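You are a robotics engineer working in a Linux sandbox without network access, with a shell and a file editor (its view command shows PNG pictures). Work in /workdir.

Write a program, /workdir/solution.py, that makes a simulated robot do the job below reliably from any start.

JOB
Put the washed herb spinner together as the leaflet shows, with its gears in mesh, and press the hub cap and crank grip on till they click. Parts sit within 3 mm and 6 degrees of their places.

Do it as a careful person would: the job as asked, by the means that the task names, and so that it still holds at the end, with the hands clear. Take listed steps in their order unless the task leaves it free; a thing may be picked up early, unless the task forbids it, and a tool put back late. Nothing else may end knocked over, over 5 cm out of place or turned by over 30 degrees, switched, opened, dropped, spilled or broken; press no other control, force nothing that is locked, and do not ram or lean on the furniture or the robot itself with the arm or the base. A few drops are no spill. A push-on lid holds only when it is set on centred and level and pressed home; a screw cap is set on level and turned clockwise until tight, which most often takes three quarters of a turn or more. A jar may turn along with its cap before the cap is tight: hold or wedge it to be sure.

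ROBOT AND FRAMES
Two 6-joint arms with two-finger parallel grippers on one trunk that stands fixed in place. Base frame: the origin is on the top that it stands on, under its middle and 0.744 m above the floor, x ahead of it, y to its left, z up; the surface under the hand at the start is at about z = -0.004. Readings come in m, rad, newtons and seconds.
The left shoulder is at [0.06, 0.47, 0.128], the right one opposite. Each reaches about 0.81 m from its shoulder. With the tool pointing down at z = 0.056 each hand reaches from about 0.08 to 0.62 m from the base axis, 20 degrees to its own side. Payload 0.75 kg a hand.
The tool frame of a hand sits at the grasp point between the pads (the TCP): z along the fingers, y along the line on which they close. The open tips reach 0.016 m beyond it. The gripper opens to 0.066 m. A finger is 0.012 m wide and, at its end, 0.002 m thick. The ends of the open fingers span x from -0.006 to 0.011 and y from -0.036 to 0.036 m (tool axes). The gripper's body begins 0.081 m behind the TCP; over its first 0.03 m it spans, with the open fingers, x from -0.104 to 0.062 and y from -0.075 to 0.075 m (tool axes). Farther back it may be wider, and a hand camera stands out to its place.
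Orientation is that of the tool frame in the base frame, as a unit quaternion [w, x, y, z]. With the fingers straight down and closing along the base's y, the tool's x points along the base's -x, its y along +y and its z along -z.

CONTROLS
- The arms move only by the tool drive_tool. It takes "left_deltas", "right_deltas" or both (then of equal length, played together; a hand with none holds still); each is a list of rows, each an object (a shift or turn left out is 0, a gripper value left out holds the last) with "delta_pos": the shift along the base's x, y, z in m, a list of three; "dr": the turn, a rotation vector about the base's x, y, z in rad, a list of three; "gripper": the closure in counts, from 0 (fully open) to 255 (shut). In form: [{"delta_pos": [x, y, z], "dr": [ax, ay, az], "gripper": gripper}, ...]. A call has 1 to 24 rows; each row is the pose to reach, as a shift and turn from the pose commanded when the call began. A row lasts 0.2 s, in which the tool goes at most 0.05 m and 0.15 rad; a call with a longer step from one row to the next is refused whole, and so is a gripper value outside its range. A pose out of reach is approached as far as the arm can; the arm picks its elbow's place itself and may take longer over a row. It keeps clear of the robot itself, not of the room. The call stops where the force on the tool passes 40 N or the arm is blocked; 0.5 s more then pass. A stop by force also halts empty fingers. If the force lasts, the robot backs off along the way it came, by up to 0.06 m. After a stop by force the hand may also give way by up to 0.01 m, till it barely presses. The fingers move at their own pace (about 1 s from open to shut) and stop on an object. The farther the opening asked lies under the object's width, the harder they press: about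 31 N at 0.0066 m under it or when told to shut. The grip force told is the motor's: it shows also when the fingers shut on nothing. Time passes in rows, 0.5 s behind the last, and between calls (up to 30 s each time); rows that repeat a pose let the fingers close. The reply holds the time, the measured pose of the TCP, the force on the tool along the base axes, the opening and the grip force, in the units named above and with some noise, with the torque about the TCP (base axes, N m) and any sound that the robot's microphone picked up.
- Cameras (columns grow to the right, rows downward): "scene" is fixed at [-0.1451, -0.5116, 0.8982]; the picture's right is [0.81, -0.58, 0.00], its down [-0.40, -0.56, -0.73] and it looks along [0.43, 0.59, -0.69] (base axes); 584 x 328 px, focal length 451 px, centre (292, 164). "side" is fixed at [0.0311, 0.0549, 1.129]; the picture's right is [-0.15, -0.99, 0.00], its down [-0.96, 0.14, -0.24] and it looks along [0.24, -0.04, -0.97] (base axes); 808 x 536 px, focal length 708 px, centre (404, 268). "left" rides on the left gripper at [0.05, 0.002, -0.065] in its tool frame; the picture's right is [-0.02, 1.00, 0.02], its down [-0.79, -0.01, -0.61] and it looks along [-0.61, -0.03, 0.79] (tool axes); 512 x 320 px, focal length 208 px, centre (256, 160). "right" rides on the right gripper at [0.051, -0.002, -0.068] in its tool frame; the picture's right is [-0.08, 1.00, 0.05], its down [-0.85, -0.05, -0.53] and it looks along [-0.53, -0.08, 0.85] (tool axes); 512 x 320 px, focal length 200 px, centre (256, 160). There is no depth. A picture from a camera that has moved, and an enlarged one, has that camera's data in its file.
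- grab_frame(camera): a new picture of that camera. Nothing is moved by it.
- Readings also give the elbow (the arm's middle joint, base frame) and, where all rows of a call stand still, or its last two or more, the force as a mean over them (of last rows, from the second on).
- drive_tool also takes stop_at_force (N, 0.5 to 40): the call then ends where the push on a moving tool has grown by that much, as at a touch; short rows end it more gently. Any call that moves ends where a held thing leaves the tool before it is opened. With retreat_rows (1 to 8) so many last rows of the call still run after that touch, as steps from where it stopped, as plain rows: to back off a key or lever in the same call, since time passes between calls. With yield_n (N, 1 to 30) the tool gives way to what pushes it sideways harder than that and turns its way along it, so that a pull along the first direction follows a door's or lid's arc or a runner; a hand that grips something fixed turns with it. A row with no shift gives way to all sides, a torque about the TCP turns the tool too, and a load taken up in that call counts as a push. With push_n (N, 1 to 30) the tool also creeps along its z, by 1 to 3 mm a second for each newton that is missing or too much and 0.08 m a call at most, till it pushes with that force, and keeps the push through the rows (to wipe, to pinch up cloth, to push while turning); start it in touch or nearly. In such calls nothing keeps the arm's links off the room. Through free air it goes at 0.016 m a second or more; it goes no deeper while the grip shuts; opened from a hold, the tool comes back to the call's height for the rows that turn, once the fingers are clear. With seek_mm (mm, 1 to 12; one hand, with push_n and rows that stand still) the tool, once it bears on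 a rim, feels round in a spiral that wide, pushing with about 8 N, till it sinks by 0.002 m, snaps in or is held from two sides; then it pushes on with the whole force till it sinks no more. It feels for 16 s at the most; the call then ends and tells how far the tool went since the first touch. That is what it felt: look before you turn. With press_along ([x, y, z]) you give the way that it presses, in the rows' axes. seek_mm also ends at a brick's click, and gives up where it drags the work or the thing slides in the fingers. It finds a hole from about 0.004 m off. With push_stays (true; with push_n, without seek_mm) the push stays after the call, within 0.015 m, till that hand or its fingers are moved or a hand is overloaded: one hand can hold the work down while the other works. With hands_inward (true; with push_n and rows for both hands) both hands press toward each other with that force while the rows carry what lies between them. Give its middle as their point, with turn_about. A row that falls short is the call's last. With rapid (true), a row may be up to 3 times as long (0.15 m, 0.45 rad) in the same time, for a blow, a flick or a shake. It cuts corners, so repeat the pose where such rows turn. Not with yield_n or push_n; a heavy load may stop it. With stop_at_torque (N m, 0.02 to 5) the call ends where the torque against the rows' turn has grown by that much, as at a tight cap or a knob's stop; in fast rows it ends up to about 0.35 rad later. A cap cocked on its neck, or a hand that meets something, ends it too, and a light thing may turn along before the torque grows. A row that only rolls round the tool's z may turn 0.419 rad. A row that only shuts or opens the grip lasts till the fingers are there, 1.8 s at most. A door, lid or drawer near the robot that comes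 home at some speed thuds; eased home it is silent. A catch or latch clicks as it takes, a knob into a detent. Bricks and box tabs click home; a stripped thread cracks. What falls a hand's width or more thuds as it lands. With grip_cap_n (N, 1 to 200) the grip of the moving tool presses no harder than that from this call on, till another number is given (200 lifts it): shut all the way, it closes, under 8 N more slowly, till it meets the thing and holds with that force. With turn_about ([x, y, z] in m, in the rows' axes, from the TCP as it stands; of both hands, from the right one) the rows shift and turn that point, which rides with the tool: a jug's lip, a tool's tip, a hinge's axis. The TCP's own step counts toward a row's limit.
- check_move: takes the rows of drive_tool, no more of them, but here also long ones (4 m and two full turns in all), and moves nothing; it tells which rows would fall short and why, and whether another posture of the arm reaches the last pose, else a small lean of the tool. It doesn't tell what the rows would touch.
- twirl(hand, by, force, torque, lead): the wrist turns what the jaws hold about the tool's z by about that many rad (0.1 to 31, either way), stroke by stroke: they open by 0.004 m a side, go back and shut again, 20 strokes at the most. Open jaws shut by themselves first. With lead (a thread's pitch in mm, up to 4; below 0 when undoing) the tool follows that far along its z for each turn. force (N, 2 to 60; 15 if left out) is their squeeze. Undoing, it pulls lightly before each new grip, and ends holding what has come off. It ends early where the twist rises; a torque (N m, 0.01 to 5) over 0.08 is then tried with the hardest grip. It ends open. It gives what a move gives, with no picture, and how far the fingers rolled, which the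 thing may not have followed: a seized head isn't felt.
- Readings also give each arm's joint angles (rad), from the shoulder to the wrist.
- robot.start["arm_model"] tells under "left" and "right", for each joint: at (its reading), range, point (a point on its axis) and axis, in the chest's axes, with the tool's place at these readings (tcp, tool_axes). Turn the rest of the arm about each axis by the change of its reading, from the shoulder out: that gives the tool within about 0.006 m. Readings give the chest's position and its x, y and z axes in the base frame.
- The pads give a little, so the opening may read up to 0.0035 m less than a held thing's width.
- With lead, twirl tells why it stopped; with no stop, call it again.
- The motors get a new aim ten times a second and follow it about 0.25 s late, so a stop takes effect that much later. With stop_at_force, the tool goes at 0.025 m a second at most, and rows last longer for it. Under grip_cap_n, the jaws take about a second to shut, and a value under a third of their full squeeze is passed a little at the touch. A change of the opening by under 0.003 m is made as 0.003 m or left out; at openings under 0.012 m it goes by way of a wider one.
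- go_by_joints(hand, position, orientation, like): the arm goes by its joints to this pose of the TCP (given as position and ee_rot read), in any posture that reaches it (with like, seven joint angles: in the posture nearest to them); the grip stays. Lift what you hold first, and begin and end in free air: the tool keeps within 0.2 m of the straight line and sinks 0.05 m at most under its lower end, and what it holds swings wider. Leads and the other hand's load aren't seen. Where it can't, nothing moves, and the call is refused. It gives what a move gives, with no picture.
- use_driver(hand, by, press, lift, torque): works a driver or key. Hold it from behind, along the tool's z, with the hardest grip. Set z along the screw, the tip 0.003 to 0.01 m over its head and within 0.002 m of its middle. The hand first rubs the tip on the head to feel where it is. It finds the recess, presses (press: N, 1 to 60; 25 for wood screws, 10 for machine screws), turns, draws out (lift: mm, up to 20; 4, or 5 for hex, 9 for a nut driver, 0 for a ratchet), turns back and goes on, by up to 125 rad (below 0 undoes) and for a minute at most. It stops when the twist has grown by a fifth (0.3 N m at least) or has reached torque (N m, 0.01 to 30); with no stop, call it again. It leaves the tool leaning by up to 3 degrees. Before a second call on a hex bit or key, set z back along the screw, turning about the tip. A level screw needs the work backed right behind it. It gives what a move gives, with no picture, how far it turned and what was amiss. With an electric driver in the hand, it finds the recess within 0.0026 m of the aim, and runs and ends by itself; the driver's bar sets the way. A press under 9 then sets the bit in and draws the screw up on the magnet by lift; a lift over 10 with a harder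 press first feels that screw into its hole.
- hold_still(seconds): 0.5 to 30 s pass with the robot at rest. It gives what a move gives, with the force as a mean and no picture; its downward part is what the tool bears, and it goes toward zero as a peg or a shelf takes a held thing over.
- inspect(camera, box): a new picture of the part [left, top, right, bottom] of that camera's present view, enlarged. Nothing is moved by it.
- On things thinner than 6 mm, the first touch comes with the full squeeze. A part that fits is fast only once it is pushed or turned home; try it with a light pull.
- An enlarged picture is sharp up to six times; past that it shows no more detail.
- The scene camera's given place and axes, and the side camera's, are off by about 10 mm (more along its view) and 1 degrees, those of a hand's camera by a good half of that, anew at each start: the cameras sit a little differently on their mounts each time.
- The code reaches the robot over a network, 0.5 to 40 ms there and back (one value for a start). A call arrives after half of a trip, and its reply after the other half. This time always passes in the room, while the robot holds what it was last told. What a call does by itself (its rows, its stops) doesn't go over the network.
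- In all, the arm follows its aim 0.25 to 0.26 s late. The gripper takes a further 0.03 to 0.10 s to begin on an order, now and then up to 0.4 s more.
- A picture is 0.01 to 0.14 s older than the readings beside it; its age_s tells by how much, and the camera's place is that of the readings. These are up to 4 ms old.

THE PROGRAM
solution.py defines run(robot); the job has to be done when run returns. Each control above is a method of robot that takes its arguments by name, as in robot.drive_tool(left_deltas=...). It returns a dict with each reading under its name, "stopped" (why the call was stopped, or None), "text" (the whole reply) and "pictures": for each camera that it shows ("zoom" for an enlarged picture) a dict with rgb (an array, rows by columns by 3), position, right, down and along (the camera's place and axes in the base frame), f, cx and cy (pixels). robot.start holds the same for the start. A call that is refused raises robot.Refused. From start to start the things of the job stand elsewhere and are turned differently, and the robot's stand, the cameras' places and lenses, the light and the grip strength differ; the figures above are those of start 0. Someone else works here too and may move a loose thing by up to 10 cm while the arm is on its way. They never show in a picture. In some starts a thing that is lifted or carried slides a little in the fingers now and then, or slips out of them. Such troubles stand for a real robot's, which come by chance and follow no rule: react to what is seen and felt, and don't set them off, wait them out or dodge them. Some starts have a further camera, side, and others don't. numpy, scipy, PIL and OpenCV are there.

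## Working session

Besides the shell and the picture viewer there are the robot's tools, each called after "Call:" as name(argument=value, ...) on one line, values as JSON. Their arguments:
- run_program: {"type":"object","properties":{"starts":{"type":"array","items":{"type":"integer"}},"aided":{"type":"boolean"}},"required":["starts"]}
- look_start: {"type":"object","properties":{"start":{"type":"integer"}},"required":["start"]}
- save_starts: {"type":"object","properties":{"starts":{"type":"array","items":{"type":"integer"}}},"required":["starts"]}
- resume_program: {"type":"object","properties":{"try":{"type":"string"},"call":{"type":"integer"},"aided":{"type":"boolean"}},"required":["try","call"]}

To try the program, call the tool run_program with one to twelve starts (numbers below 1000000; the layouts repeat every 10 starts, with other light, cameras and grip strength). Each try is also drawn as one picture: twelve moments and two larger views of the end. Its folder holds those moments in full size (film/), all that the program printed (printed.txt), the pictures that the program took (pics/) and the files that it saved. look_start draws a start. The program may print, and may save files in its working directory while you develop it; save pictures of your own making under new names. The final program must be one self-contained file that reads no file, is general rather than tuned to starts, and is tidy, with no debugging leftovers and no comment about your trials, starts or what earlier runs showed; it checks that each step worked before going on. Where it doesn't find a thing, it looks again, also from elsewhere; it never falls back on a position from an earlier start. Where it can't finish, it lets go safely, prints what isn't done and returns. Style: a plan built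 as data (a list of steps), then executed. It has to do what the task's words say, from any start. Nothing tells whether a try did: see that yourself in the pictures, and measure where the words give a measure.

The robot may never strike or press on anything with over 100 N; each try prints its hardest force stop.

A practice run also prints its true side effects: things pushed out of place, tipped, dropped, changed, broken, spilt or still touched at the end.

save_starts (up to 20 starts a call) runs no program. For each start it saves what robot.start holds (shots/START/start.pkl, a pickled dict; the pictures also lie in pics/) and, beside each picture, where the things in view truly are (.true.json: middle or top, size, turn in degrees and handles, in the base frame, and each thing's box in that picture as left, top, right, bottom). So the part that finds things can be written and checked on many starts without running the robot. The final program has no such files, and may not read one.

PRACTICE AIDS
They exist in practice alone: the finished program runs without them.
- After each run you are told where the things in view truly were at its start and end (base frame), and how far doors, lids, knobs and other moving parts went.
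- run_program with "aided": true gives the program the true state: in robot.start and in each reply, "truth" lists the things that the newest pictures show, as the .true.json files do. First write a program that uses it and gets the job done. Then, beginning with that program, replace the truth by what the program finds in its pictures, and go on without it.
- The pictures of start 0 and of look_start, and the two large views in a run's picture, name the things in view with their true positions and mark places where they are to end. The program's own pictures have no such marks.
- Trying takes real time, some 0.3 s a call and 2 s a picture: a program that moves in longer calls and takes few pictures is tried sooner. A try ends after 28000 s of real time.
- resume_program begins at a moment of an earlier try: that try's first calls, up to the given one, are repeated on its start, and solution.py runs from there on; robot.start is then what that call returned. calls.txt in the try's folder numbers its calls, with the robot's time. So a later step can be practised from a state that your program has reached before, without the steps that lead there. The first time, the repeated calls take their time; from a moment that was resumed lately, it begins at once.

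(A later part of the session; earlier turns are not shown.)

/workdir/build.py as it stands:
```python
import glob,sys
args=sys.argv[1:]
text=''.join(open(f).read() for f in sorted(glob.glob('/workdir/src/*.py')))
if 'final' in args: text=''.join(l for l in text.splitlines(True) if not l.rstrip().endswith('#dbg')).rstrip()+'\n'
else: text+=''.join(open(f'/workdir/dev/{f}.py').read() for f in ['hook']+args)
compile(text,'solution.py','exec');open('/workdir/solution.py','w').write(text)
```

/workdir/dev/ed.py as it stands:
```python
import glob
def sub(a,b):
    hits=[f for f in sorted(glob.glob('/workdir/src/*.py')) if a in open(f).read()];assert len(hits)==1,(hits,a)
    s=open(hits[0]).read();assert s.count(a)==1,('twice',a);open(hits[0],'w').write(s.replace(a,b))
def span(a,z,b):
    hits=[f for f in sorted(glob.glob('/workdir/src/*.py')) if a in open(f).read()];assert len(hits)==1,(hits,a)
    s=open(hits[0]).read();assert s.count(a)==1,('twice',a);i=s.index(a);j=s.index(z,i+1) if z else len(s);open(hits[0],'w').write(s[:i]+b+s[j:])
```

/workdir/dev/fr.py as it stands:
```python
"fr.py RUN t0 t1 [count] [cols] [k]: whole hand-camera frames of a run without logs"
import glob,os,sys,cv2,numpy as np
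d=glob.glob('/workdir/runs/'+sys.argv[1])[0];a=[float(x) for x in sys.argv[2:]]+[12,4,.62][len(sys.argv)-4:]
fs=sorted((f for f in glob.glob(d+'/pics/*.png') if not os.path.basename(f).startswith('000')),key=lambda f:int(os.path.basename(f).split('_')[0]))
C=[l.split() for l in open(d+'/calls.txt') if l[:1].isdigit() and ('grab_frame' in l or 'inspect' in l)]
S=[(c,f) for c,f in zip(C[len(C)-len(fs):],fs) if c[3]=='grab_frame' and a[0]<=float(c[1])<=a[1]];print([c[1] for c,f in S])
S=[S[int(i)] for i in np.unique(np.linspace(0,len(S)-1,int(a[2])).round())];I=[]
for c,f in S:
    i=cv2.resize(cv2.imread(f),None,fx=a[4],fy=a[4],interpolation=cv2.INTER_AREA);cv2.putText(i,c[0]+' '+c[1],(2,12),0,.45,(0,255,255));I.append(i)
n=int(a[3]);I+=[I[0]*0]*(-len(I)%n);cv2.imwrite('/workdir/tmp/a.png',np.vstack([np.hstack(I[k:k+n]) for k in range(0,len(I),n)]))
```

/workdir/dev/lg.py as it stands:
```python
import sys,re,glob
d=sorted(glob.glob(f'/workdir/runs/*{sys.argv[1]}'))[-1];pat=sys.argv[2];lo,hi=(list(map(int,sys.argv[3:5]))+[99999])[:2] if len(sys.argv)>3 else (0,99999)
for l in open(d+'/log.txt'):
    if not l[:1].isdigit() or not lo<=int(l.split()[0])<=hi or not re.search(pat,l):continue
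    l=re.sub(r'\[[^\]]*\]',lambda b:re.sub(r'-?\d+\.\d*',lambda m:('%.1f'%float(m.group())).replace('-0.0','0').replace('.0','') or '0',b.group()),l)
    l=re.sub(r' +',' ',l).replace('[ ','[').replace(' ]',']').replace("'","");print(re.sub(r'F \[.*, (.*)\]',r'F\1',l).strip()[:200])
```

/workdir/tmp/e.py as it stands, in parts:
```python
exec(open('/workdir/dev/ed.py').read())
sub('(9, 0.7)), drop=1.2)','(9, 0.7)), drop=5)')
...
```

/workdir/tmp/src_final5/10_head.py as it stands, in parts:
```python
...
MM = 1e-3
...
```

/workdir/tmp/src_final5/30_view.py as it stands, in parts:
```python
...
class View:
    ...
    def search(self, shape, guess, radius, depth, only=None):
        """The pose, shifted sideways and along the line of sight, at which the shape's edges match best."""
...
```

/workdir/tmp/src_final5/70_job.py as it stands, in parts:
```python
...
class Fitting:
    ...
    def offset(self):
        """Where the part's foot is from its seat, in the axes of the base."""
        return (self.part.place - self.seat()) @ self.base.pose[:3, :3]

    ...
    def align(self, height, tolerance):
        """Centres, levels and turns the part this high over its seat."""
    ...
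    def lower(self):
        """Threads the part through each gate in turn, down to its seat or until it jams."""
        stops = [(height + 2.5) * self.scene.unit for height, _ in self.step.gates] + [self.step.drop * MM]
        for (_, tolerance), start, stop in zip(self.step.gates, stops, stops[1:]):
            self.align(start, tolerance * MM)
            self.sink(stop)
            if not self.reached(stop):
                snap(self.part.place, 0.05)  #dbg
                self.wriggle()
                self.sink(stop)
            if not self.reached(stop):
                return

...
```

```bash
cd /workdir && python dev/lg.py 069_start159 'ERR|PEEK|see drive|move|trim|see pinion' 338 385 | cut -c1-135; python - <<'EOF'
import glob,re
# jolts in all logged runs: sudden tilt of a held small part, or base yaw jump
for g in sorted(glob.glob('/workdir/runs/0[4-6]*/log.txt')):
    prev=None
    for l in open(g):
        m=re.search(r'^(\d+)\s+ERR (.*?) \[(.*?)\] tilt \[(.*?)\] turn (\S+)',l)
        if 'PEEK' in l or 'PICK' in l: prev=None
        if m:
            o=[float(x) for x in m.group(3).split()];t=[float(x) for x in m.group(4).split()]
            if prev and prev[0]==m.group(2) and (t[0]**2+t[1]**2)**.5>4.5 and prev[2]<2.5: print(g.split('/')[3],m.group(1),m.group(2),prev[1],o,t,m.group(5))
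            prev=(m.group(2),o,(t[0]**2+t[1]**2)**.5)
EOF
```

```text
339 see pinion 0.77 43 {teeth: 0.42, hex: 0.79} d [0.2 -0.1 -0.1 -0.1 0 -0.1] z -3.99 tilt [-0.1 0.4] yaw -2.2
340 move left [0 0 35 0 0 0] miss [-0.4 0.3 -0.2 0.1 0.1 0.1] W [0.9 1 1 0.4 0.6 1]
342 see pinion 0.71 43 {teeth: 0.45, hex: 0.72} d [0 -0.1 -0.1 -0.1 0 0.3] z 30.75 tilt [0 0.3] yaw -1.8
343 move left [154.8 81.5 21.1 0.3 0 14.9] miss [-0.5 0.2 -0.4 -0.1 -0.2 -0.4] W [0.9 1 1 0.4 0.6 1]
345 see pinion 0.81 43 {teeth: 0.44, hex: 0.6} d [0 0 0 0.1 0 0.2] z 129.03 tilt [-0.2 0.1] yaw 12.9
346 PEEK [-29.4 -40.3 53.1] True
347 see drive plate 0.74 150 {shaft: 0.74, hex: 0.27} d [0.4 -0.4 -0.1 0 -0.1 6.3] z 56.76 tilt [-0.2 -0.1] yaw -50.8
348 move left [0.5 43.1 0.4 0.1 0.2 0.4] miss [1.9 -2.1 0.3 -0.2 0.1 0.1] W [0.9 1 1 0.3 0.6 1]
350 see pinion 0.81 43 {teeth: 0.44, hex: 0.59} d [0 0 0 -0.1 0 -0.2] z 129.66 tilt [0.1 0.2] yaw 13.3
351 PEEK [8.7 -25.4 53.3] True
352 see drive plate 0.67 134 {shaft: 0.68, hex: 0.66} d [0.3 0 -0.2 0 -0.1 1.3] z 57.07 tilt [-0.1 0] yaw -55.4
353 move left [0 0 -5.9 0 0 0] miss [-1.9 2.1 -0.6 0.1 -0.2 -0.2] W [0.8 1 1 0.3 0.6 1]
355 see pinion 0.8 43 {teeth: 0.47, hex: 0.62} d [0 0 0 0 0 0] z 123.28 tilt [-0.3 -0.1] yaw 4.4
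356 ERR pinion [1.5 2.4 47.4] tilt [-0.1 0.2] turn 0.12 up -0.55
357 move left [1.8 -2.3 -9.4 -0.1 0.2 0.1] miss [-1.1 -0.1 -0.1 0 0.3 0.1] W [0.8 1 1 0.2 0.6 1]
359 see pinion 0.79 43 {teeth: 0.46, hex: 0.65} d [0 0 0 0.1 0 0.1] z 113.74 tilt [0.2 -0.2] yaw 4.7
360 ERR pinion [-0.3 0.9 38.3] tilt [-0.1 -0.2] turn -0.23 up -0.12
361 trim [0.7 -0.1 -3.1] -0.23 miss [0.9 0.5 0.2]
363 see pinion 0.78 43 {teeth: 0.46, hex: 0.68} d [0 0 0 0 0 -0.1] z 110.84 tilt [0.1 -0.5] yaw 4.5
364 ERR pinion [0.9 -0.6 35.3] tilt [-0.4 0] turn 0.07 up 0.22
365 trim [-0.7 -0.4 0] 0.07 miss [-0.5 -0.3 0]
367 see pinion 0.79 43 {teeth: 0.45, hex: 0.66} d [0 0 0 0 0 0] z 110.82 tilt [0.4 -0.3] yaw 4.6
368 ERR pinion [-0.1 0.2 35.3] tilt [-0.3 -0.3] turn -0.05 up -0.02
369 trim [0 0 -7] 0.0 miss [-0.3 0 -0.9]
371 see pinion 0.8 43 {teeth: 0.46, hex: 0.69} d [0 0 0 0 0 -0.1] z 102.92 tilt [1.2 -1] yaw 4.6
372 ERR pinion [-0.3 0.6 26.8] tilt [-1 -1.2] turn -0.13 up -0.9
373 move left [-0.5 0.5 -8.2 -1 -1 0] miss [1.6 -1.2 1.2 0.1 0 0] W [0.8 1 1 0.1 0.6 1]
375 see pinion 0.79 43 {teeth: 0.47, hex: 0.7} d [0 0 0 -0.1 0 -0.1] z 96.77 tilt [0 0] yaw 4.5
376 ERR pinion [-0.7 -1 20.4] tilt [0.1 -0.1] turn -0.06 up 1.21
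377 move left [-0.1 0 -2.5 0.1 -0.1 0] miss [0.6 -0.2 -2.3 -0.1 0.1 0] W [0.8 1 1 0.1 0.6 1]
379 see pinion 0.77 43 {teeth: 0.47, hex: 0.76} d [0 0 0 0.1 0 0] z 90.75 tilt [-0.1 0.1] yaw 4.5
380 ERR pinion [-0.3 0.2 14.5] tilt [0.1 0] turn -0.03 up -2.32
381 trim [0.2 0.1 4] -0.03 miss [-0.9 1.3 0.9]
383 see pinion 0.78 43 {teeth: 0.45, hex: 0.71} d [-0.7 1.4 0 5.8 3.1 -1.1] z 95.77 tilt [2.7 -5.8] yaw 3.5
384 ERR pinion [-0.2 0.7 20.1] tilt [-5.7 -2.8] turn 8.83 up 0.94
385 move left [-0.5 2.7 0.4 -5.5 -3.2 8.8] miss [2 -1.5 2.4 -0.2 -0.3 0] W [0.8 1 1 0.1 0.6 1]
040_start110 528 pinion [0.5, -3.1, 41.09] [0.26, -3.73, 40.66] [3.99, 3.53] 0.1
040_start110 580 pinion [-1.22, 1.56, 43.44] [-0.12, -1.61, 41.08] [-3.03, -3.43] 0.01
040_start110 688 pinion [-1.01, -0.81, 44.33] [-1.0, 3.32, 28.03] [-1.65, -5.14] -0.04
040_start110 904 pinion [0.32, -1.35, 42.83] [0.81, -2.92, 42.09] [-5.4, -1.61] 0.02
069_start159 384 pinion [-0.32, 0.23, 14.5] [-0.23, 0.65, 20.08] [-5.71, -2.8] 8.83
069_start160 791 hub cap [0.04, 1.6, 6.85] [-0.09, -0.12, 0.25] [-5.1, -5.39] 0.0
```

```bash
cd /workdir && python - <<'EOF'
exec(open('dev/ed.py').read())
sub('''        for (_, tolerance), start, stop in zip(self.step.gates, stops, stops[1:]):
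            self.align(start, tolerance * MM)
''','''        for (height, tolerance), start, stop in zip(self.step.gates, stops, stops[1:]):
            if self.offset[2] > (height - 0.5) * self.scene.unit:
                self.align(start, tolerance * MM)
''')
EOF
for s in "158 285 302" "162 318 335" "164 305 324"; do set -- $s; python dev/lg.py 069_start$1 'PICK lid|CHECK lid' | head -5 | cut -c1-100; python dev/lg.py 069_start$1 'ERR' $2 $3 | cut -c1-110; echo; done; cat dev/lidend.py | head -20
```

```text
229 PICK lid left -75.0 30.0 -1 1.65 [437.7 -68.5 -3.6]
302 CHECK lid [1.6 -0.2 4.2] tilt [-2.5 -2.5]
318 CHECK lid [1.4 -0.3 4.7] tilt [-2.4 -2.6]
318 PICK lid left -45.0 0.0 1 0.19 [386.6 130.2 75.3]
389 CHECK lid [0.1 -0.4 0] tilt [-0.1 0]
287 ERR lid [0.4 0.1 10.8] tilt [-0.3 -0.4] turn 0.0 up 1.02
291 ERR lid [1.6 1.2 7.9] tilt [-0.3 -0.6] turn 0.0 up 3.21
295 ERR lid [1.4 -0.2 5] tilt [-2.3 -2.3] turn 0.0 up 3.21

264 PICK lid left -45.0 30.0 -1 1.76 [486.1 -20 -0.1]
335 CHECK lid [1.2 0 4.2] tilt [-1.8 -3.1]
351 CHECK lid [1.3 0.1 3.7] tilt [-1.9 -3.1]
351 PICK lid left -45.0 0.0 -1 0.19 [454.8 156.2 75.8]
436 CHECK lid [-0.4 -0.2 -0.3] tilt [-0.1 -0.2]
320 ERR lid [1.1 -0.3 16.4] tilt [-0.2 -0.8] turn 0.0 up -1.34
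324 ERR lid [0.1 0.7 9.8] tilt [-0.4 -0.5] turn 0.0 up -2.75
328 ERR lid [0.5 0.3 6.3] tilt [-0.4 -1.1] turn 0.0 up 1.86

253 PICK lid left -60.0 40.0 -1 2.11 [468.8 -72.2 -4.8]
324 CHECK lid [0.1 0.2 2.9] tilt [-2.6 -1.8]
340 CHECK lid [0.1 0.2 2.7] tilt [-2.6 -1.8]
340 PICK lid left -45.0 0.0 -1 0.17 [409.2 152.3 68.4]
420 CHECK lid [-0.5 0.4 0] tilt [-0.1 -0.1]
305 ERR lid [-1.4 0.1 10.4] tilt [-0.3 0] turn 0.0 up -2.41
309 ERR lid [-0.4 0.3 10.9] tilt [-0.2 0.2] turn 0.0 up 0.54
313 ERR lid [0.7 0 8] tilt [-0.6 0.3] turn 0.0 up 2.75
317 ERR lid [0.4 0.1 4.6] tilt [-0.3 -0.2] turn 0.0 up 5.37

exec(open('/workdir/dev/load.py').read())
name=sys.argv[2];tn={'lid':'spinner lid','crank wheel':'crank wheel','drive plate':'drive plate'}[name]
for d in sorted(glob.glob('/workdir/runs/0*_start*')):
    b=os.path.basename(d)
    if int(b[:3])<int(sys.argv[1]) or not os.path.exists(d+'/log.txt') or b[:3]=='025': continue
    R=Run(b);L=open(d+'/log.txt').read().split('\n')
    T=[(x['n'],t['centre'][2]/MM) for x in R.truth for t in x['truth'] if t['name']==tn]
    if not T: continue
    s=''
    for l in L:
        if 'ERR '+name in l:
            n=int(l.split()[0]);z=float(l.split('[')[1].split(']')[0].split()[2]);tz=[z for m,z in T if m<=n][-1]-T[-1][1]
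            if z<float(sys.argv[3]): s+=f' {z:.1f}/{tz:.0f}'
            on=True
        elif 'ERR' in l: on=False
        elif 'WRIG' in l and on: s+=' W'
    lean=[l.split()[-7:] for l in L if 'PICK '+name in l]
    print(b[1:3]+'_'+b[9:],[l.split(name)[1].split()[2] for l in L if 'PICK '+name in l][-1:],s)
```

```bash
cd /workdir && python - <<'EOF'
import glob,re,collections
c=collections.defaultdict(list)
for g in sorted(glob.glob('/workdir/runs/0[3-6]*/log.txt')):
    t=open(g).read();m=re.search(r'PICK lid left \S+ (\S+)(?:(?!PICK).)*?CHECK lid',t,re.S)
    if m and int(g.split('/')[3][:3])>=36: c[m.group(1)].append(int('the lid is not seated' in t))
for k,v in sorted(c.items()): print(k,''.join(map(str,v)))
EOF
python build.py final && python tmp/lint.py; awk 'length>120' solution.py; grep -c "note\|#dbg" solution.py; md5sum solution.py
```

```text
0.0 000000
15.0 0000000000
30.0 0000000000001010
40.0 000001
['snap']
0
6e6842be22a9d318261c75502e9a7049  solution.py
```

Call:
run_program(starts=[166,167,168,169,170,171,172,173,174,175])

```text
start 166: the program ran to its end; ended at 705 s after 1029 calls; force stops 0; side effects: none; picture: runs/070_start166/film.png
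truly, at the start (base frame, m): spinner bowl middle [0.395, 0.217, 0.033], turned -121.0 degrees; spinner basket middle [0.486, 0.408, 0.024], turned -106.0 degrees; drive plate middle [0.283, 0.409, 0.02], turned -60.0 degrees; spinner lid middle [0.467, -0.039, 0.007], turned -98.0 degrees; pinion gear middle [0.32, -0.101, 0.003], turned -63.0 degrees; idler gear middle [0.384, -0.114, 0.003], turned -85.0 degrees; idler gear middle [0.269, 0.179, 0.003], turned -81.0 degrees; idler gear middle [0.206, 0.142, 0.003], turned -75.0 degrees; crank wheel middle [0.282, 0.014, 0.015], turned -74.0 degrees; hub cap middle [0.272, 0.27, 0.001], turned 118.0 degrees; crank grip middle [0.385, 0.543, 0.007], turned 80.0 degrees; filter base middle [0.403, -0.508, 0.018], turned -73.0 degrees; resin cartridge middle [0.343, -0.325, 0.04], turned -124.0 degrees; sediment cartridge middle [0.504, -0.342, 0.04], turned -136.0 degrees; filter housing middle [0.474, -0.271, 0.057], turned 91.0 degrees; seal ring middle [0.233, -0.424, 0.01], turned -90.0 degrees
truly, at the end (base frame, m): spinner bowl middle [0.395, 0.218, 0.033], turned -121.0 degrees; spinner basket middle [0.395, 0.219, 0.032], turned 150.0 degrees; drive plate middle [0.395, 0.219, 0.082], turned -151.0 degrees; spinner lid middle [0.395, 0.219, 0.078], turned -87.0 degrees; pinion gear middle [0.395, 0.219, 0.085], turned 91.0 degrees; idler gear middle [0.417, 0.233, 0.085], turned 179.0 degrees; idler gear middle [0.397, 0.193, 0.085], turned -59.0 degrees; idler gear middle [0.372, 0.231, 0.085], turned 13.0 degrees; crank wheel middle [0.395, 0.218, 0.097], turned -111.0 degrees; hub cap middle [0.395, 0.219, 0.107], turned 82.0 degrees; crank grip middle [0.382, 0.186, 0.115], turned -29.0 degrees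; seal ring middle [0.233, -0.424, 0.01], turned -90.0 degrees; purple lolly stick middle [0.28, 0.632, 0.042], turned -71.0 degrees; seal ring middle [0.233, -0.521, 0.01], turned -90.0 degrees; resin cartridge middle [0.343, -0.325, 0.04], turned -124.0 degrees; carbon cartridge middle [0.245, -0.316, 0.04], turned -88.0 degrees

start 167: the program ran to its end; ended at 636 s after 938 calls; force stops 0; side effects: none; picture: runs/070_start167/film.png
truly, at the start (base frame, m): spinner bowl middle [0.382, 0.192, 0.036], turned -80.0 degrees; spinner basket middle [0.239, 0.383, 0.026], turned -87.0 degrees; drive plate middle [0.495, 0.407, 0.022], turned -88.0 degrees; spinner lid middle [0.472, 0.044, 0.008], turned -88.0 degrees; pinion gear middle [0.248, 0.141, 0.003], turned -71.0 degrees; idler gear middle [0.294, 0.513, 0.003], turned -101.0 degrees; idler gear middle [0.342, -0.112, 0.003], turned -91.0 degrees; idler gear middle [0.184, 0.207, 0.003], turned -105.0 degrees; crank wheel middle [0.312, 0.018, 0.016], turned -105.0 degrees; hub cap middle [0.182, -0.022, 0.001], turned 118.0 degrees; crank grip middle [0.204, 0.277, 0.008], turned 57.0 degrees; resin cartridge middle [0.335, -0.353, 0.04], turned -115.0 degrees; filter base middle [0.443, -0.534, 0.017], turned -115.0 degrees; sediment cartridge middle [0.448, -0.334, 0.04], turned -108.0 degrees; filter housing middle [0.416, -0.257, 0.055], turned 113.0 degrees; seal ring middle [0.231, -0.489, 0.009], turned -83.0 degrees
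truly, at the end (base frame, m): spinner bowl middle [0.381, 0.191, 0.036], turned -80.0 degrees; spinner basket middle [0.381, 0.192, 0.035], turned -98.0 degrees; drive plate middle [0.38, 0.192, 0.089], turned 161.0 degrees; spinner lid middle [0.381, 0.192, 0.084], turned -70.0 degrees; pinion gear middle [0.381, 0.192, 0.091], turned -79.0 degrees; idler gear middle [0.353, 0.196, 0.091], turned -85.0 degrees; idler gear middle [0.39, 0.166, 0.091], turned 177.0 degrees; idler gear middle [0.399, 0.213, 0.091], turned -15.0 degrees; crank wheel middle [0.38, 0.191, 0.105], turned -111.0 degrees; hub cap middle [0.38, 0.192, 0.115], turned -7.0 degrees; crank grip middle [0.367, 0.157, 0.124], turned 79.0 degrees; resin cartridge middle [0.335, -0.353, 0.04], turned -115.0 degrees; seal ring middle [0.231, -0.489, 0.009], turned -83.0 degrees; seal rest middle [0.231, -0.489, 0.0], turned -83.0 degrees; seal ring middle [0.22, -0.398, 0.009], turned -83.0 degrees; carbon cartridge middle [0.265, -0.314, 0.04], turned -87.0 degrees

start 168: the program ran to its end; ended at 567 s after 741 calls; force stops 0; side effects: none; picture: runs/070_start168/film.png
truly, at the start (base frame, m): spinner bowl middle [0.396, 0.136, 0.038], turned -78.0 degrees; spinner basket middle [0.299, 0.34, 0.028], turned -100.0 degrees; drive plate middle [0.486, 0.364, 0.024], turned -76.0 degrees; spinner lid middle [0.449, -0.062, 0.01], turned -78.0 degrees; pinion gear middle [0.254, 0.116, 0.005], turned -113.0 degrees; idler gear middle [0.196, 0.15, 0.005], turned -93.0 degrees; idler gear middle [0.266, 0.163, 0.005], turned -96.0 degrees; idler gear middle [0.373, 0.448, 0.005], turned -74.0 degrees; crank wheel middle [0.266, -0.055, 0.018], turned -93.0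 degrees; hub cap middle [0.282, -0.143, 0.003], turned 83.0 degrees; crank grip middle [0.309, -0.205, 0.01], turned 56.0 degrees; filter housing middle [0.356, -0.247, 0.058], turned 40.0 degrees; filter housing middle [0.26, -0.287, 0.058], turned 116.0 degrees; filter housing middle [0.451, -0.306, 0.058], turned 102.0 degrees; orange lolly stick middle [0.35, 0.604, 0.044], turned -89.0 degrees; herb spinner leaflet middle [0.688, 0.123, 0.14], turned -94.0 degrees
truly, at the end (base frame, m): spinner bowl middle [0.395, 0.136, 0.038], turned -78.0 degrees; spinner basket middle [0.396, 0.136, 0.037], turned -113.0 degrees; drive plate middle [0.396, 0.136, 0.09], turned -109.0 degrees; spinner lid middle [0.396, 0.135, 0.085], turned -60.0 degrees; pinion gear middle [0.395, 0.136, 0.093], turned -171.0 degrees; idler gear middle [0.196, 0.15, 0.005], turned -93.0 degrees; idler gear middle [0.266, 0.163, 0.005], turned -96.0 degrees; idler gear middle [0.424, 0.136, 0.097], turned -115.0 degrees; crank wheel middle [0.266, -0.055, 0.018], turned -93.0 degrees; hub cap middle [0.282, -0.143, 0.003], turned 83.0 degrees; crank grip middle [0.309, -0.205, 0.01], turned 56.0 degrees; carbon cartridge middle [0.265, -0.386, 0.042], turned -111.0 degrees; orange lolly stick middle [0.35, 0.604, 0.044], turned -89.0 degrees; resin cartridge middle [0.359, -0.371, 0.042], turned -108.0 degrees; seal ring middle [0.201, -0.5, 0.013], turned -104.0 degrees; filter housing middle [0.26, -0.287, 0.058], turned 116.0 degrees
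Not done: place idler 1, place idler 2, place idler 3, place crank wheel, place hub cap, press hub cap, place crank grip, press crank grip, turn hub cap - the idler 1 can't be got at

start 169: the program ran to its end; ended at 673 s after 970 calls; force stops 0; side effects: none; picture: runs/070_start169/film.png
truly, at the start (base frame, m): spinner bowl middle [0.38, 0.207, 0.034], turned -101.0 degrees; spinner basket middle [0.279, 0.39, 0.025], turned -108.0 degrees; drive plate middle [0.471, 0.399, 0.021], turned -90.0 degrees; spinner lid middle [0.458, 0.006, 0.008], turned -87.0 degrees; pinion gear middle [0.253, 0.084, 0.004], turned -62.0 degrees; idler gear middle [0.409, -0.142, 0.004], turned -124.0 degrees; idler gear middle [0.226, 0.155, 0.004], turned -93.0 degrees; idler gear middle [0.306, 0.505, 0.004], turned -68.0 degrees; crank wheel middle [0.305, -0.021, 0.016], turned -60.0 degrees; hub cap middle [0.162, 0.23, 0.002], turned 72.0 degrees; crank grip middle [0.332, -0.162, 0.009], turned 95.0 degrees; filter housing middle [0.249, -0.27, 0.061], turned 99.0 degrees; filter housing middle [0.397, -0.255, 0.061], turned 96.0 degrees; green lolly stick middle [0.445, 0.613, 0.043], turned -104.0 degrees; orange lolly stick middle [0.372, 0.632, 0.043], turned -104.0 degrees; filter housing middle [0.501, -0.243, 0.061], turned 52.0 degrees
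truly, at the end (base frame, m): spinner bowl middle [0.38, 0.207, 0.034], turned -101.0 degrees; spinner basket middle [0.38, 0.207, 0.033], turned 162.0 degrees; drive plate middle [0.38, 0.208, 0.083], turned -161.0 degrees; spinner lid middle [0.38, 0.208, 0.078], turned -57.0 degrees; pinion gear middle [0.38, 0.208, 0.085], turned -102.0 degrees; idler gear middle [0.355, 0.207, 0.085], turned 100.0 degrees; idler gear middle [0.395, 0.187, 0.085], turned -45.0 degrees; idler gear middle [0.392, 0.231, 0.085], turned -70.0 degrees; crank wheel middle [0.381, 0.208, 0.097], turned 25.0 degrees; hub cap middle [0.38, 0.208, 0.106], turned 10.0 degrees; crank grip middle [0.412, 0.223, 0.115], turned -44.0 degrees; carbon cartridge middle [0.296, -0.388, 0.041], turned -45.0 degrees; seal ring middle [0.199, -0.464, 0.01], turned -84.0 degrees; purple lolly stick middle [0.3, 0.651, 0.043], turned -104.0 degrees; orange lolly stick middle [0.372, 0.632, 0.043], turned -104.0 degrees; resin cartridge middle [0.321, -0.318, 0.041], turned -72.0 degrees

start 170: the program ran to its end; ended at 639 s after 926 calls; force stops 0; side effects: none; picture: runs/070_start170/film.png
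truly, at the start (base frame, m): spinner bowl middle [0.38, 0.183, 0.036], turned -63.0 degrees; spinner basket middle [0.268, 0.36, 0.026], turned -121.0 degrees; drive plate middle [0.453, 0.37, 0.023], turned -97.0 degrees; spinner lid middle [0.459, -0.045, 0.009], turned -102.0 degrees; pinion gear middle [0.518, 0.448, 0.005], turned -72.0 degrees; idler gear middle [0.269, -0.138, 0.005], turned -94.0 degrees; idler gear middle [0.26, 0.169, 0.005], turned -111.0 degrees; idler gear middle [0.256, 0.121, 0.005], turned -63.0 degrees; crank wheel middle [0.322, -0.016, 0.017], turned -99.0 degrees; hub cap middle [0.225, 0.013, 0.003], turned 87.0 degrees; crank grip middle [0.173, 0.218, 0.009], turned 78.0 degrees; sediment cartridge middle [0.452, -0.395, 0.042], turned -106.0 degrees; resin cartridge middle [0.34, -0.371, 0.042], turned -116.0 degrees; filter base middle [0.369, -0.571, 0.019], turned -107.0 degrees; filter housing middle [0.486, -0.293, 0.056], turned 103.0 degrees; seal ring middle [0.226, -0.458, 0.012], turned -92.0 degrees
truly, at the end (base frame, m): spinner bowl middle [0.38, 0.181, 0.036], turned -62.0 degrees; spinner basket middle [0.38, 0.181, 0.035], turned -131.0 degrees; drive plate middle [0.379, 0.181, 0.086], turned 154.0 degrees; spinner lid middle [0.38, 0.181, 0.081], turned -87.0 degrees; pinion gear middle [0.379, 0.181, 0.088], turned 154.0 degrees; idler gear middle [0.356, 0.194, 0.088], turned 7.0 degrees; idler gear middle [0.381, 0.155, 0.088], turned -86.0 degrees; idler gear middle [0.402, 0.196, 0.088], turned -64.0 degrees; crank wheel middle [0.379, 0.181, 0.1], turned -87.0 degrees; hub cap middle [0.379, 0.181, 0.11], turned 35.0 degrees; crank grip middle [0.381, 0.147, 0.119], turned 118.0 degrees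; resin cartridge middle [0.34, -0.371, 0.042], turned -116.0 degrees; carbon cartridge middle [0.209, -0.366, 0.042], turned -140.0 degrees; purple lolly stick middle [0.29, 0.614, 0.044], turned -92.0 degrees; seal ring middle [0.226, -0.458, 0.012], turned -92.0 degrees; orange lolly stick middle [0.365, 0.612, 0.044], turned -92.0 degrees

start 171: the program ran to its end; ended at 677 s after 946 calls; force stops 0; side effects: none; picture: runs/070_start171/film.png
truly, at the start (base frame, m): spinner bowl middle [0.424, 0.183, 0.036], turned -88.0 degrees; spinner basket middle [0.486, 0.329, 0.026], turned -93.0 degrees; drive plate middle [0.259, 0.361, 0.023], turned -89.0 degrees; spinner lid middle [0.442, -0.026, 0.009], turned -67.0 degrees; pinion gear middle [0.239, 0.217, 0.005], turned -39.0 degrees; idler gear middle [0.301, 0.171, 0.005], turned -76.0 degrees; idler gear middle [0.378, -0.137, 0.005], turned -70.0 degrees; idler gear middle [0.328, -0.107, 0.005], turned -89.0 degrees; crank wheel middle [0.292, 0.002, 0.017], turned -125.0 degrees; hub cap middle [0.2, 0.08, 0.003], turned 124.0 degrees; crank grip middle [0.421, 0.446, 0.009], turned 71.0 degrees; filter base middle [0.387, -0.556, 0.02], turned -89.0 degrees; resin cartridge middle [0.375, -0.335, 0.042], turned -136.0 degrees; sediment cartridge middle [0.494, -0.339, 0.042], turned -140.0 degrees; carbon cartridge middle [0.286, -0.332, 0.042], turned -43.0 degrees; seal ring middle [0.234, -0.462, 0.011], turned -109.0 degrees
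truly, at the end (base frame, m): spinner bowl middle [0.424, 0.185, 0.036], turned -89.0 degrees; spinner basket middle [0.424, 0.186, 0.035], turned -109.0 degrees; drive plate middle [0.423, 0.185, 0.086], turned 176.0 degrees; spinner lid middle [0.424, 0.185, 0.081], turned -24.0 degrees; pinion gear middle [0.423, 0.185, 0.089], turned -124.0 degrees; idler gear middle [0.448, 0.175, 0.089], turned -40.0 degrees; idler gear middle [0.402, 0.17, 0.089], turned -160.0 degrees; idler gear middle [0.421, 0.212, 0.089], turned 33.0 degrees; crank wheel middle [0.423, 0.185, 0.101], turned -115.0 degrees; hub cap middle [0.423, 0.185, 0.111], turned 90.0 degrees; crank grip middle [0.408, 0.153, 0.12], turned -41.0 degrees; seal ring middle [0.234, -0.462, 0.011], turned -109.0 degrees; carbon cartridge middle [0.286, -0.332, 0.042], turned -43.0 degrees; orange lolly stick middle [0.308, 0.632, 0.044], turned -87.0 degrees; purple lolly stick middle [0.233, 0.628, 0.044], turned -87.0 degrees; resin cartridge middle [0.375, -0.335, 0.042], turned -136.0 degrees

start 172: the program ran to its end; ended at 771 s after 1143 calls; force stops 0; side effects: none; picture: runs/070_start172/film.png
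truly, at the start (base frame, m): spinner bowl middle [0.449, 0.158, 0.039], turned -63.0 degrees; spinner basket middle [0.477, 0.378, 0.029], turned -102.0 degrees; drive plate middle [0.315, 0.378, 0.026], turned -80.0 degrees; spinner lid middle [0.483, -0.02, 0.012], turned -83.0 degrees; pinion gear middle [0.245, 0.233, 0.008], turned -87.0 degrees; idler gear middle [0.308, 0.491, 0.008], turned -116.0 degrees; idler gear middle [0.318, 0.15, 0.008], turned -108.0 degrees; idler gear middle [0.304, 0.071, 0.008], turned -82.0 degrees; crank wheel middle [0.289, -0.04, 0.02], turned -61.0 degrees; hub cap middle [0.424, -0.161, 0.006], turned 73.0 degrees; crank grip middle [0.294, -0.113, 0.013], turned 60.0 degrees; filter housing middle [0.366, -0.208, 0.06], turned 66.0 degrees; filter housing middle [0.293, -0.251, 0.06], turned 112.0 degrees; orange lolly stick middle [0.328, 0.637, 0.047], turned -82.0 degrees; green lolly stick middle [0.403, 0.647, 0.047], turned -82.0 degrees; filter housing middle [0.515, -0.241, 0.06], turned 31.0 degrees
truly, at the end (base frame, m): spinner bowl middle [0.449, 0.158, 0.039], turned -62.0 degrees; spinner basket middle [0.449, 0.158, 0.038], turned -33.0 degrees; drive plate middle [0.448, 0.158, 0.089], turned -24.0 degrees; spinner lid middle [0.448, 0.158, 0.084], turned -122.0 degrees; pinion gear middle [0.448, 0.158, 0.092], turned -85.0 degrees; idler gear middle [0.474, 0.157, 0.092], turned -81.0 degrees; idler gear middle [0.436, 0.181, 0.092], turned 158.0 degrees; idler gear middle [0.434, 0.136, 0.092], turned -106.0 degrees; crank wheel middle [0.448, 0.159, 0.104], turned 81.0 degrees; hub cap middle [0.448, 0.158, 0.113], turned -10.0 degrees; crank grip middle [0.453, 0.193, 0.122], turned 83.0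 degrees; carbon cartridge middle [0.294, -0.372, 0.045], turned -99.0 degrees; purple lolly stick middle [0.254, 0.627, 0.047], turned -82.0 degrees; seal ring middle [0.196, -0.455, 0.015], turned -71.0 degrees; seal ring middle [0.227, -0.542, 0.015], turned -71.0 degrees; orange lolly stick middle [0.328, 0.637, 0.047], turned -82.0 degrees

start 173: the program ran to its end; ended at 690 s after 1007 calls; force stops 0; side effects: none; picture: runs/070_start173/film.png
truly, at the start (base frame, m): spinner bowl middle [0.367, 0.237, 0.038], turned -86.0 degrees; spinner basket middle [0.438, 0.434, 0.029], turned -74.0 degrees; drive plate middle [0.286, 0.413, 0.026], turned -70.0 degrees; spinner lid middle [0.455, 0.041, 0.012], turned -91.0 degrees; pinion gear middle [0.365, -0.064, 0.008], turned -120.0 degrees; idler gear middle [0.206, 0.243, 0.008], turned -44.0 degrees; idler gear middle [0.261, 0.194, 0.008], turned -91.0 degrees; idler gear middle [0.348, 0.533, 0.008], turned -116.0 degrees; crank wheel middle [0.318, 0.027, 0.02], turned -77.0 degrees; hub cap middle [0.218, -0.023, 0.006], turned 99.0 degrees; crank grip middle [0.214, 0.147, 0.013], turned 138.0 degrees; carbon cartridge middle [0.345, -0.331, 0.045], turned -83.0 degrees; filter base middle [0.483, -0.537, 0.022], turned -107.0 degrees; resin cartridge middle [0.418, -0.291, 0.045], turned -66.0 degrees; sediment cartridge middle [0.487, -0.271, 0.045], turned -30.0 degrees; filter housing middle [0.405, -0.202, 0.057], turned 124.0 degrees
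truly, at the end (base frame, m): spinner bowl middle [0.367, 0.237, 0.038], turned -86.0 degrees; spinner basket middle [0.367, 0.237, 0.038], turned 109.0 degrees; drive plate middle [0.367, 0.237, 0.088], turned -162.0 degrees; spinner lid middle [0.367, 0.237, 0.083], turned -153.0 degrees; pinion gear middle [0.367, 0.237, 0.09], turned 138.0 degrees; idler gear middle [0.344, 0.226, 0.09], turned 45.0 degrees; idler gear middle [0.369, 0.263, 0.09], turned -51.0 degrees; idler gear middle [0.389, 0.223, 0.09], turned -76.0 degrees; crank wheel middle [0.367, 0.237, 0.103], turned -100.0 degrees; hub cap middle [0.367, 0.237, 0.112], turned -11.0 degrees; crank grip middle [0.361, 0.203, 0.121], turned 174.0 degrees; seal ring middle [0.301, -0.459, 0.015], turned -90.0 degrees; purple lolly stick middle [0.27, 0.632, 0.047], turned -70.0 degrees; seal ring middle [0.3, -0.558, 0.015], turned -90.0 degrees; carbon cartridge middle [0.345, -0.331, 0.045], turned -83.0 degrees; seal rest middle [0.3, -0.558, 0.006], turned -90.0 degrees

start 174: the program ran to its end; ended at 692 s after 1036 calls; force stops 0; side effects: none; picture: runs/070_start174/film.png
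truly, at the start (base frame, m): spinner bowl middle [0.408, 0.157, 0.033], turned -84.0 degrees; spinner basket middle [0.246, 0.369, 0.023], turned -121.0 degrees; drive plate middle [0.455, 0.406, 0.02], turned -80.0 degrees; spinner lid middle [0.468, -0.068, 0.007], turned -103.0 degrees; pinion gear middle [0.237, 0.5, 0.003], turned -98.0 degrees; idler gear middle [0.262, 0.233, 0.003], turned -93.0 degrees; idler gear middle [0.225, 0.157, 0.003], turned -84.0 degrees; idler gear middle [0.327, -0.175, 0.003], turned -127.0 degrees; crank wheel middle [0.282, -0.045, 0.015], turned -83.0 degrees; hub cap middle [0.256, 0.041, 0.001], turned 112.0 degrees; crank grip middle [0.358, -0.103, 0.007], turned 102.0 degrees; sediment cartridge middle [0.485, -0.409, 0.04], turned -105.0 degrees; filter housing middle [0.343, -0.33, 0.051], turned 102.0 degrees; filter base middle [0.405, -0.563, 0.016], turned -113.0 degrees; resin cartridge middle [0.284, -0.381, 0.04], turned -107.0 degrees; seal ring middle [0.237, -0.504, 0.009], turned -108.0 degrees
truly, at the end (base frame, m): spinner bowl middle [0.408, 0.156, 0.033], turned -84.0 degrees; spinner basket middle [0.408, 0.157, 0.032], turned 143.0 degrees; drive plate middle [0.408, 0.158, 0.081], turned 171.0 degrees; spinner lid middle [0.408, 0.157, 0.077], turned -80.0 degrees; pinion gear middle [0.408, 0.158, 0.084], turned 170.0 degrees; idler gear middle [0.428, 0.174, 0.084], turned 8.0 degrees; idler gear middle [0.412, 0.132, 0.084], turned -15.0 degrees; idler gear middle [0.383, 0.166, 0.084], turned 129.0 degrees; crank wheel middle [0.407, 0.157, 0.096], turned -108.0 degrees; hub cap middle [0.408, 0.158, 0.105], turned 48.0 degrees; crank grip middle [0.397, 0.125, 0.114], turned 141.0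 degrees; resin cartridge middle [0.284, -0.381, 0.04], turned -107.0 degrees; purple lolly stick middle [0.278, 0.612, 0.042], turned -91.0 degrees; carbon cartridge middle [0.217, -0.375, 0.04], turned -78.0 degrees; filter housing middle [0.343, -0.33, 0.051], turned 102.0 degrees; orange lolly stick middle [0.353, 0.611, 0.042], turned -91.0 degrees

start 175: the program ran to its end; ended at 757 s after 1136 calls; force stops 0; side effects: none; picture: runs/070_start175/film.png
truly, at the start (base frame, m): spinner bowl middle [0.388, 0.118, 0.032], turned -100.0 degrees; spinner basket middle [0.529, 0.311, 0.022], turned -99.0 degrees; drive plate middle [0.358, 0.325, 0.019], turned -75.0 degrees; spinner lid middle [0.477, -0.038, 0.005], turned -74.0 degrees; pinion gear middle [0.49, 0.4, 0.001], turned -95.0 degrees; idler gear middle [0.322, -0.096, 0.001], turned -98.0 degrees; idler gear middle [0.24, 0.145, 0.001], turned -96.0 degrees; idler gear middle [0.226, 0.078, 0.001], turned -133.0 degrees; crank wheel middle [0.25, -0.042, 0.013], turned -92.0 degrees; hub cap middle [0.234, 0.248, -0.002], turned 80.0 degrees; crank grip middle [0.158, -0.138, 0.005], turned 112.0 degrees; sediment cartridge middle [0.421, -0.381, 0.038], turned -59.0 degrees; resin cartridge middle [0.352, -0.379, 0.038], turned -83.0 degrees; carbon cartridge middle [0.272, -0.392, 0.038], turned -42.0 degrees; filter base middle [0.4, -0.58, 0.016], turned -119.0 degrees; filter housing middle [0.485, -0.303, 0.053], turned 122.0 degrees
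truly, at the end (base frame, m): spinner bowl middle [0.388, 0.118, 0.032], turned -100.0 degrees; spinner basket middle [0.388, 0.118, 0.031], turned -137.0 degrees; drive plate middle [0.389, 0.118, 0.082], turned -173.0 degrees; spinner lid middle [0.389, 0.118, 0.077], turned -77.0 degrees; pinion gear middle [0.389, 0.118, 0.084], turned 128.0 degrees; idler gear middle [0.363, 0.125, 0.084], turned 97.0 degrees; idler gear middle [0.395, 0.092, 0.084], turned 24.0 degrees; idler gear middle [0.408, 0.136, 0.084], turned -49.0 degrees; crank wheel middle [0.389, 0.118, 0.097], turned -126.0 degrees; hub cap middle [0.389, 0.118, 0.106], turned -5.0 degrees; crank grip middle [0.368, 0.089, 0.115], turned -170.0 degrees; carbon cartridge middle [0.272, -0.392, 0.038], turned -42.0 degrees; resin cartridge middle [0.352, -0.379, 0.038], turned -83.0 degrees; purple lolly stick middle [0.368, 0.594, 0.04], turned -97.0 degrees; seal ring middle [0.213, -0.482, 0.007], turned -107.0 degrees; filter housing middle [0.189, -0.309, 0.053], turned 40.0 degrees
```

```bash
cd /workdir && cp solution.py tmp/final_v6.py && rm -rf tmp/src_final6 && cp -r src tmp/src_final6; python dev/fr.py 070_start168 380 567 20 4 0.75
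```

```text
['388.4', '391.9', '403.7', '407.6', '409.3', '420.5', '424.3', '436.0', '439.5', '451.2', '454.9', '466.5', '470.3', '481.7', '485.3', '486.9', '498.4', '502.3', '514.1', '517.9', '529.9', '533.6', '545.3', '549.1']
```

View /workdir/tmp/a.png

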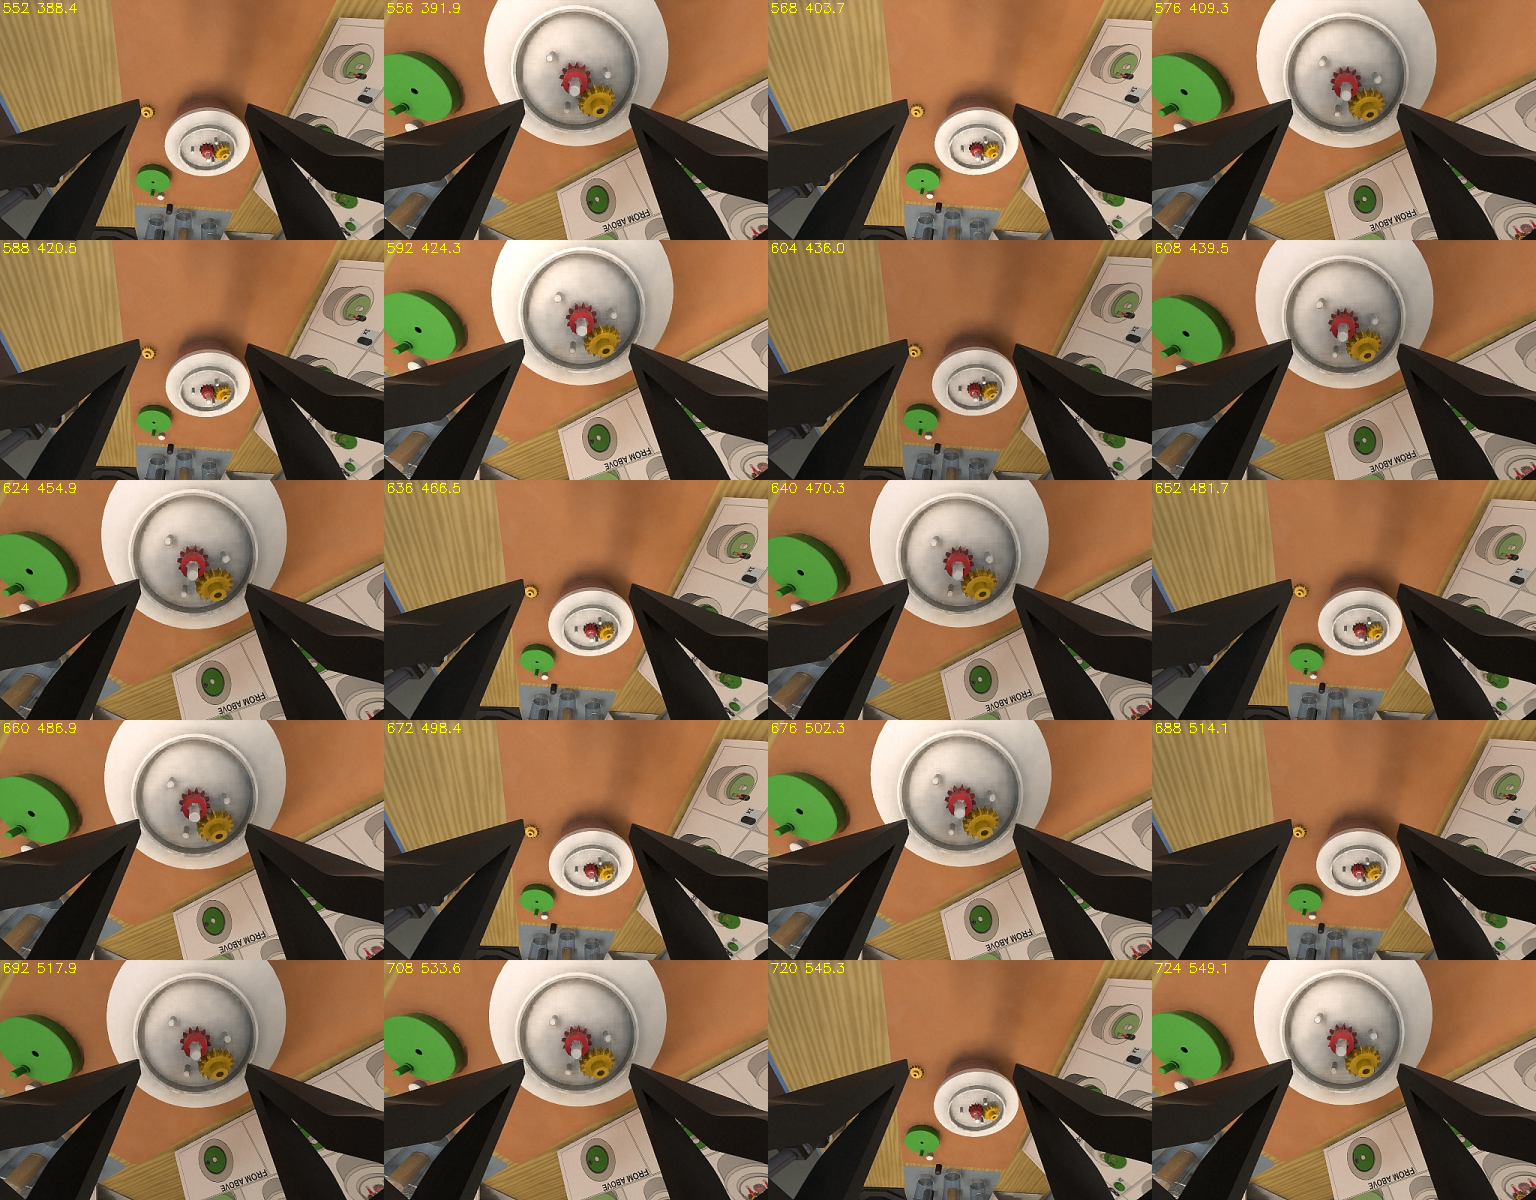

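```bash
cd /workdir && python dev/fr.py 070_start168 310 380 20 4 0.7
```

```text
['311.2', '317.8', '322.4', '325.4', '328.1', '330.9', '334.0', '337.9', '340.7', '345.9', '357.9', '361.6', '373.2', '376.9']
```

View /workdir/tmp/a.png

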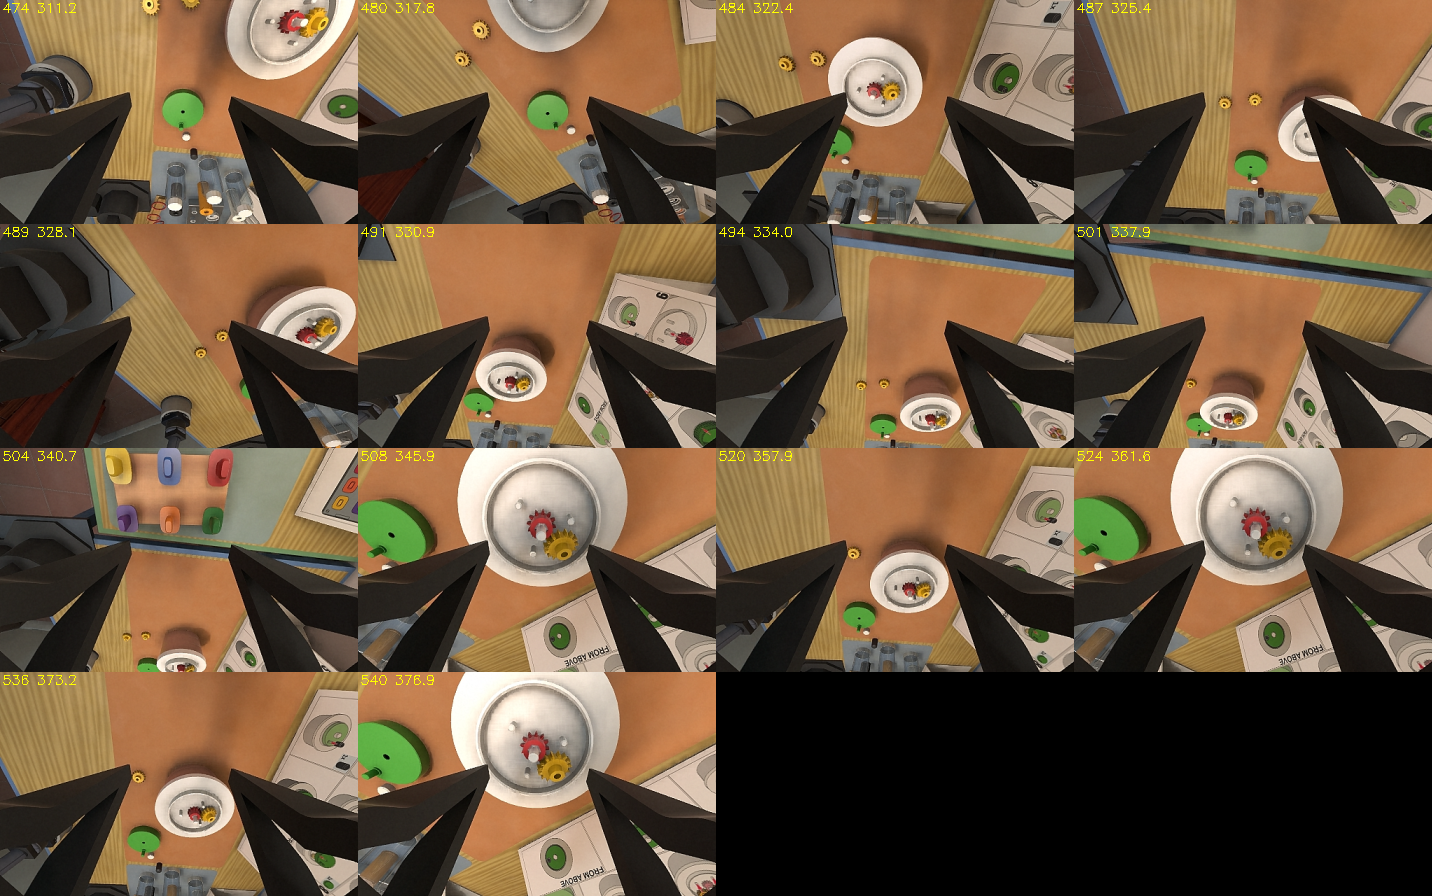

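```bash
cd /workdir && python dev/fr.py 070_start168 262 296 12 4 0.6; awk '$2>268 && $2<292' runs/070_start168/calls.txt | cut -c1-120 | tr '\n' ';'
```

```text
['262.1', '264.1', '265.8', '267.4', '268.8', '270.7', '288.2', '290.1', '292.4', '295.1']
431 268.8 s drive_tool;432 268.8 s grab_frame;433 268.9 s inspect;434 270.7 s drive_tool;435 270.7 s grab_frame;436 270.8 s inspect;437 275.9 s drive_tool;438 277.2 s drive_tool;439 278.1 s drive_tool;440 279.1 s drive_tool;441 280.0 s drive_tool;442 281.2 s drive_tool;443 282.7 s drive_tool;444 284.5 s drive_tool;445 285.6 s drive_tool;446 288.1 s drive_tool;447 288.2 s grab_frame;448 288.4 s inspect;449 288.8 s inspect;450 290.0 s drive_tool;451 290.1 s grab_frame;
```

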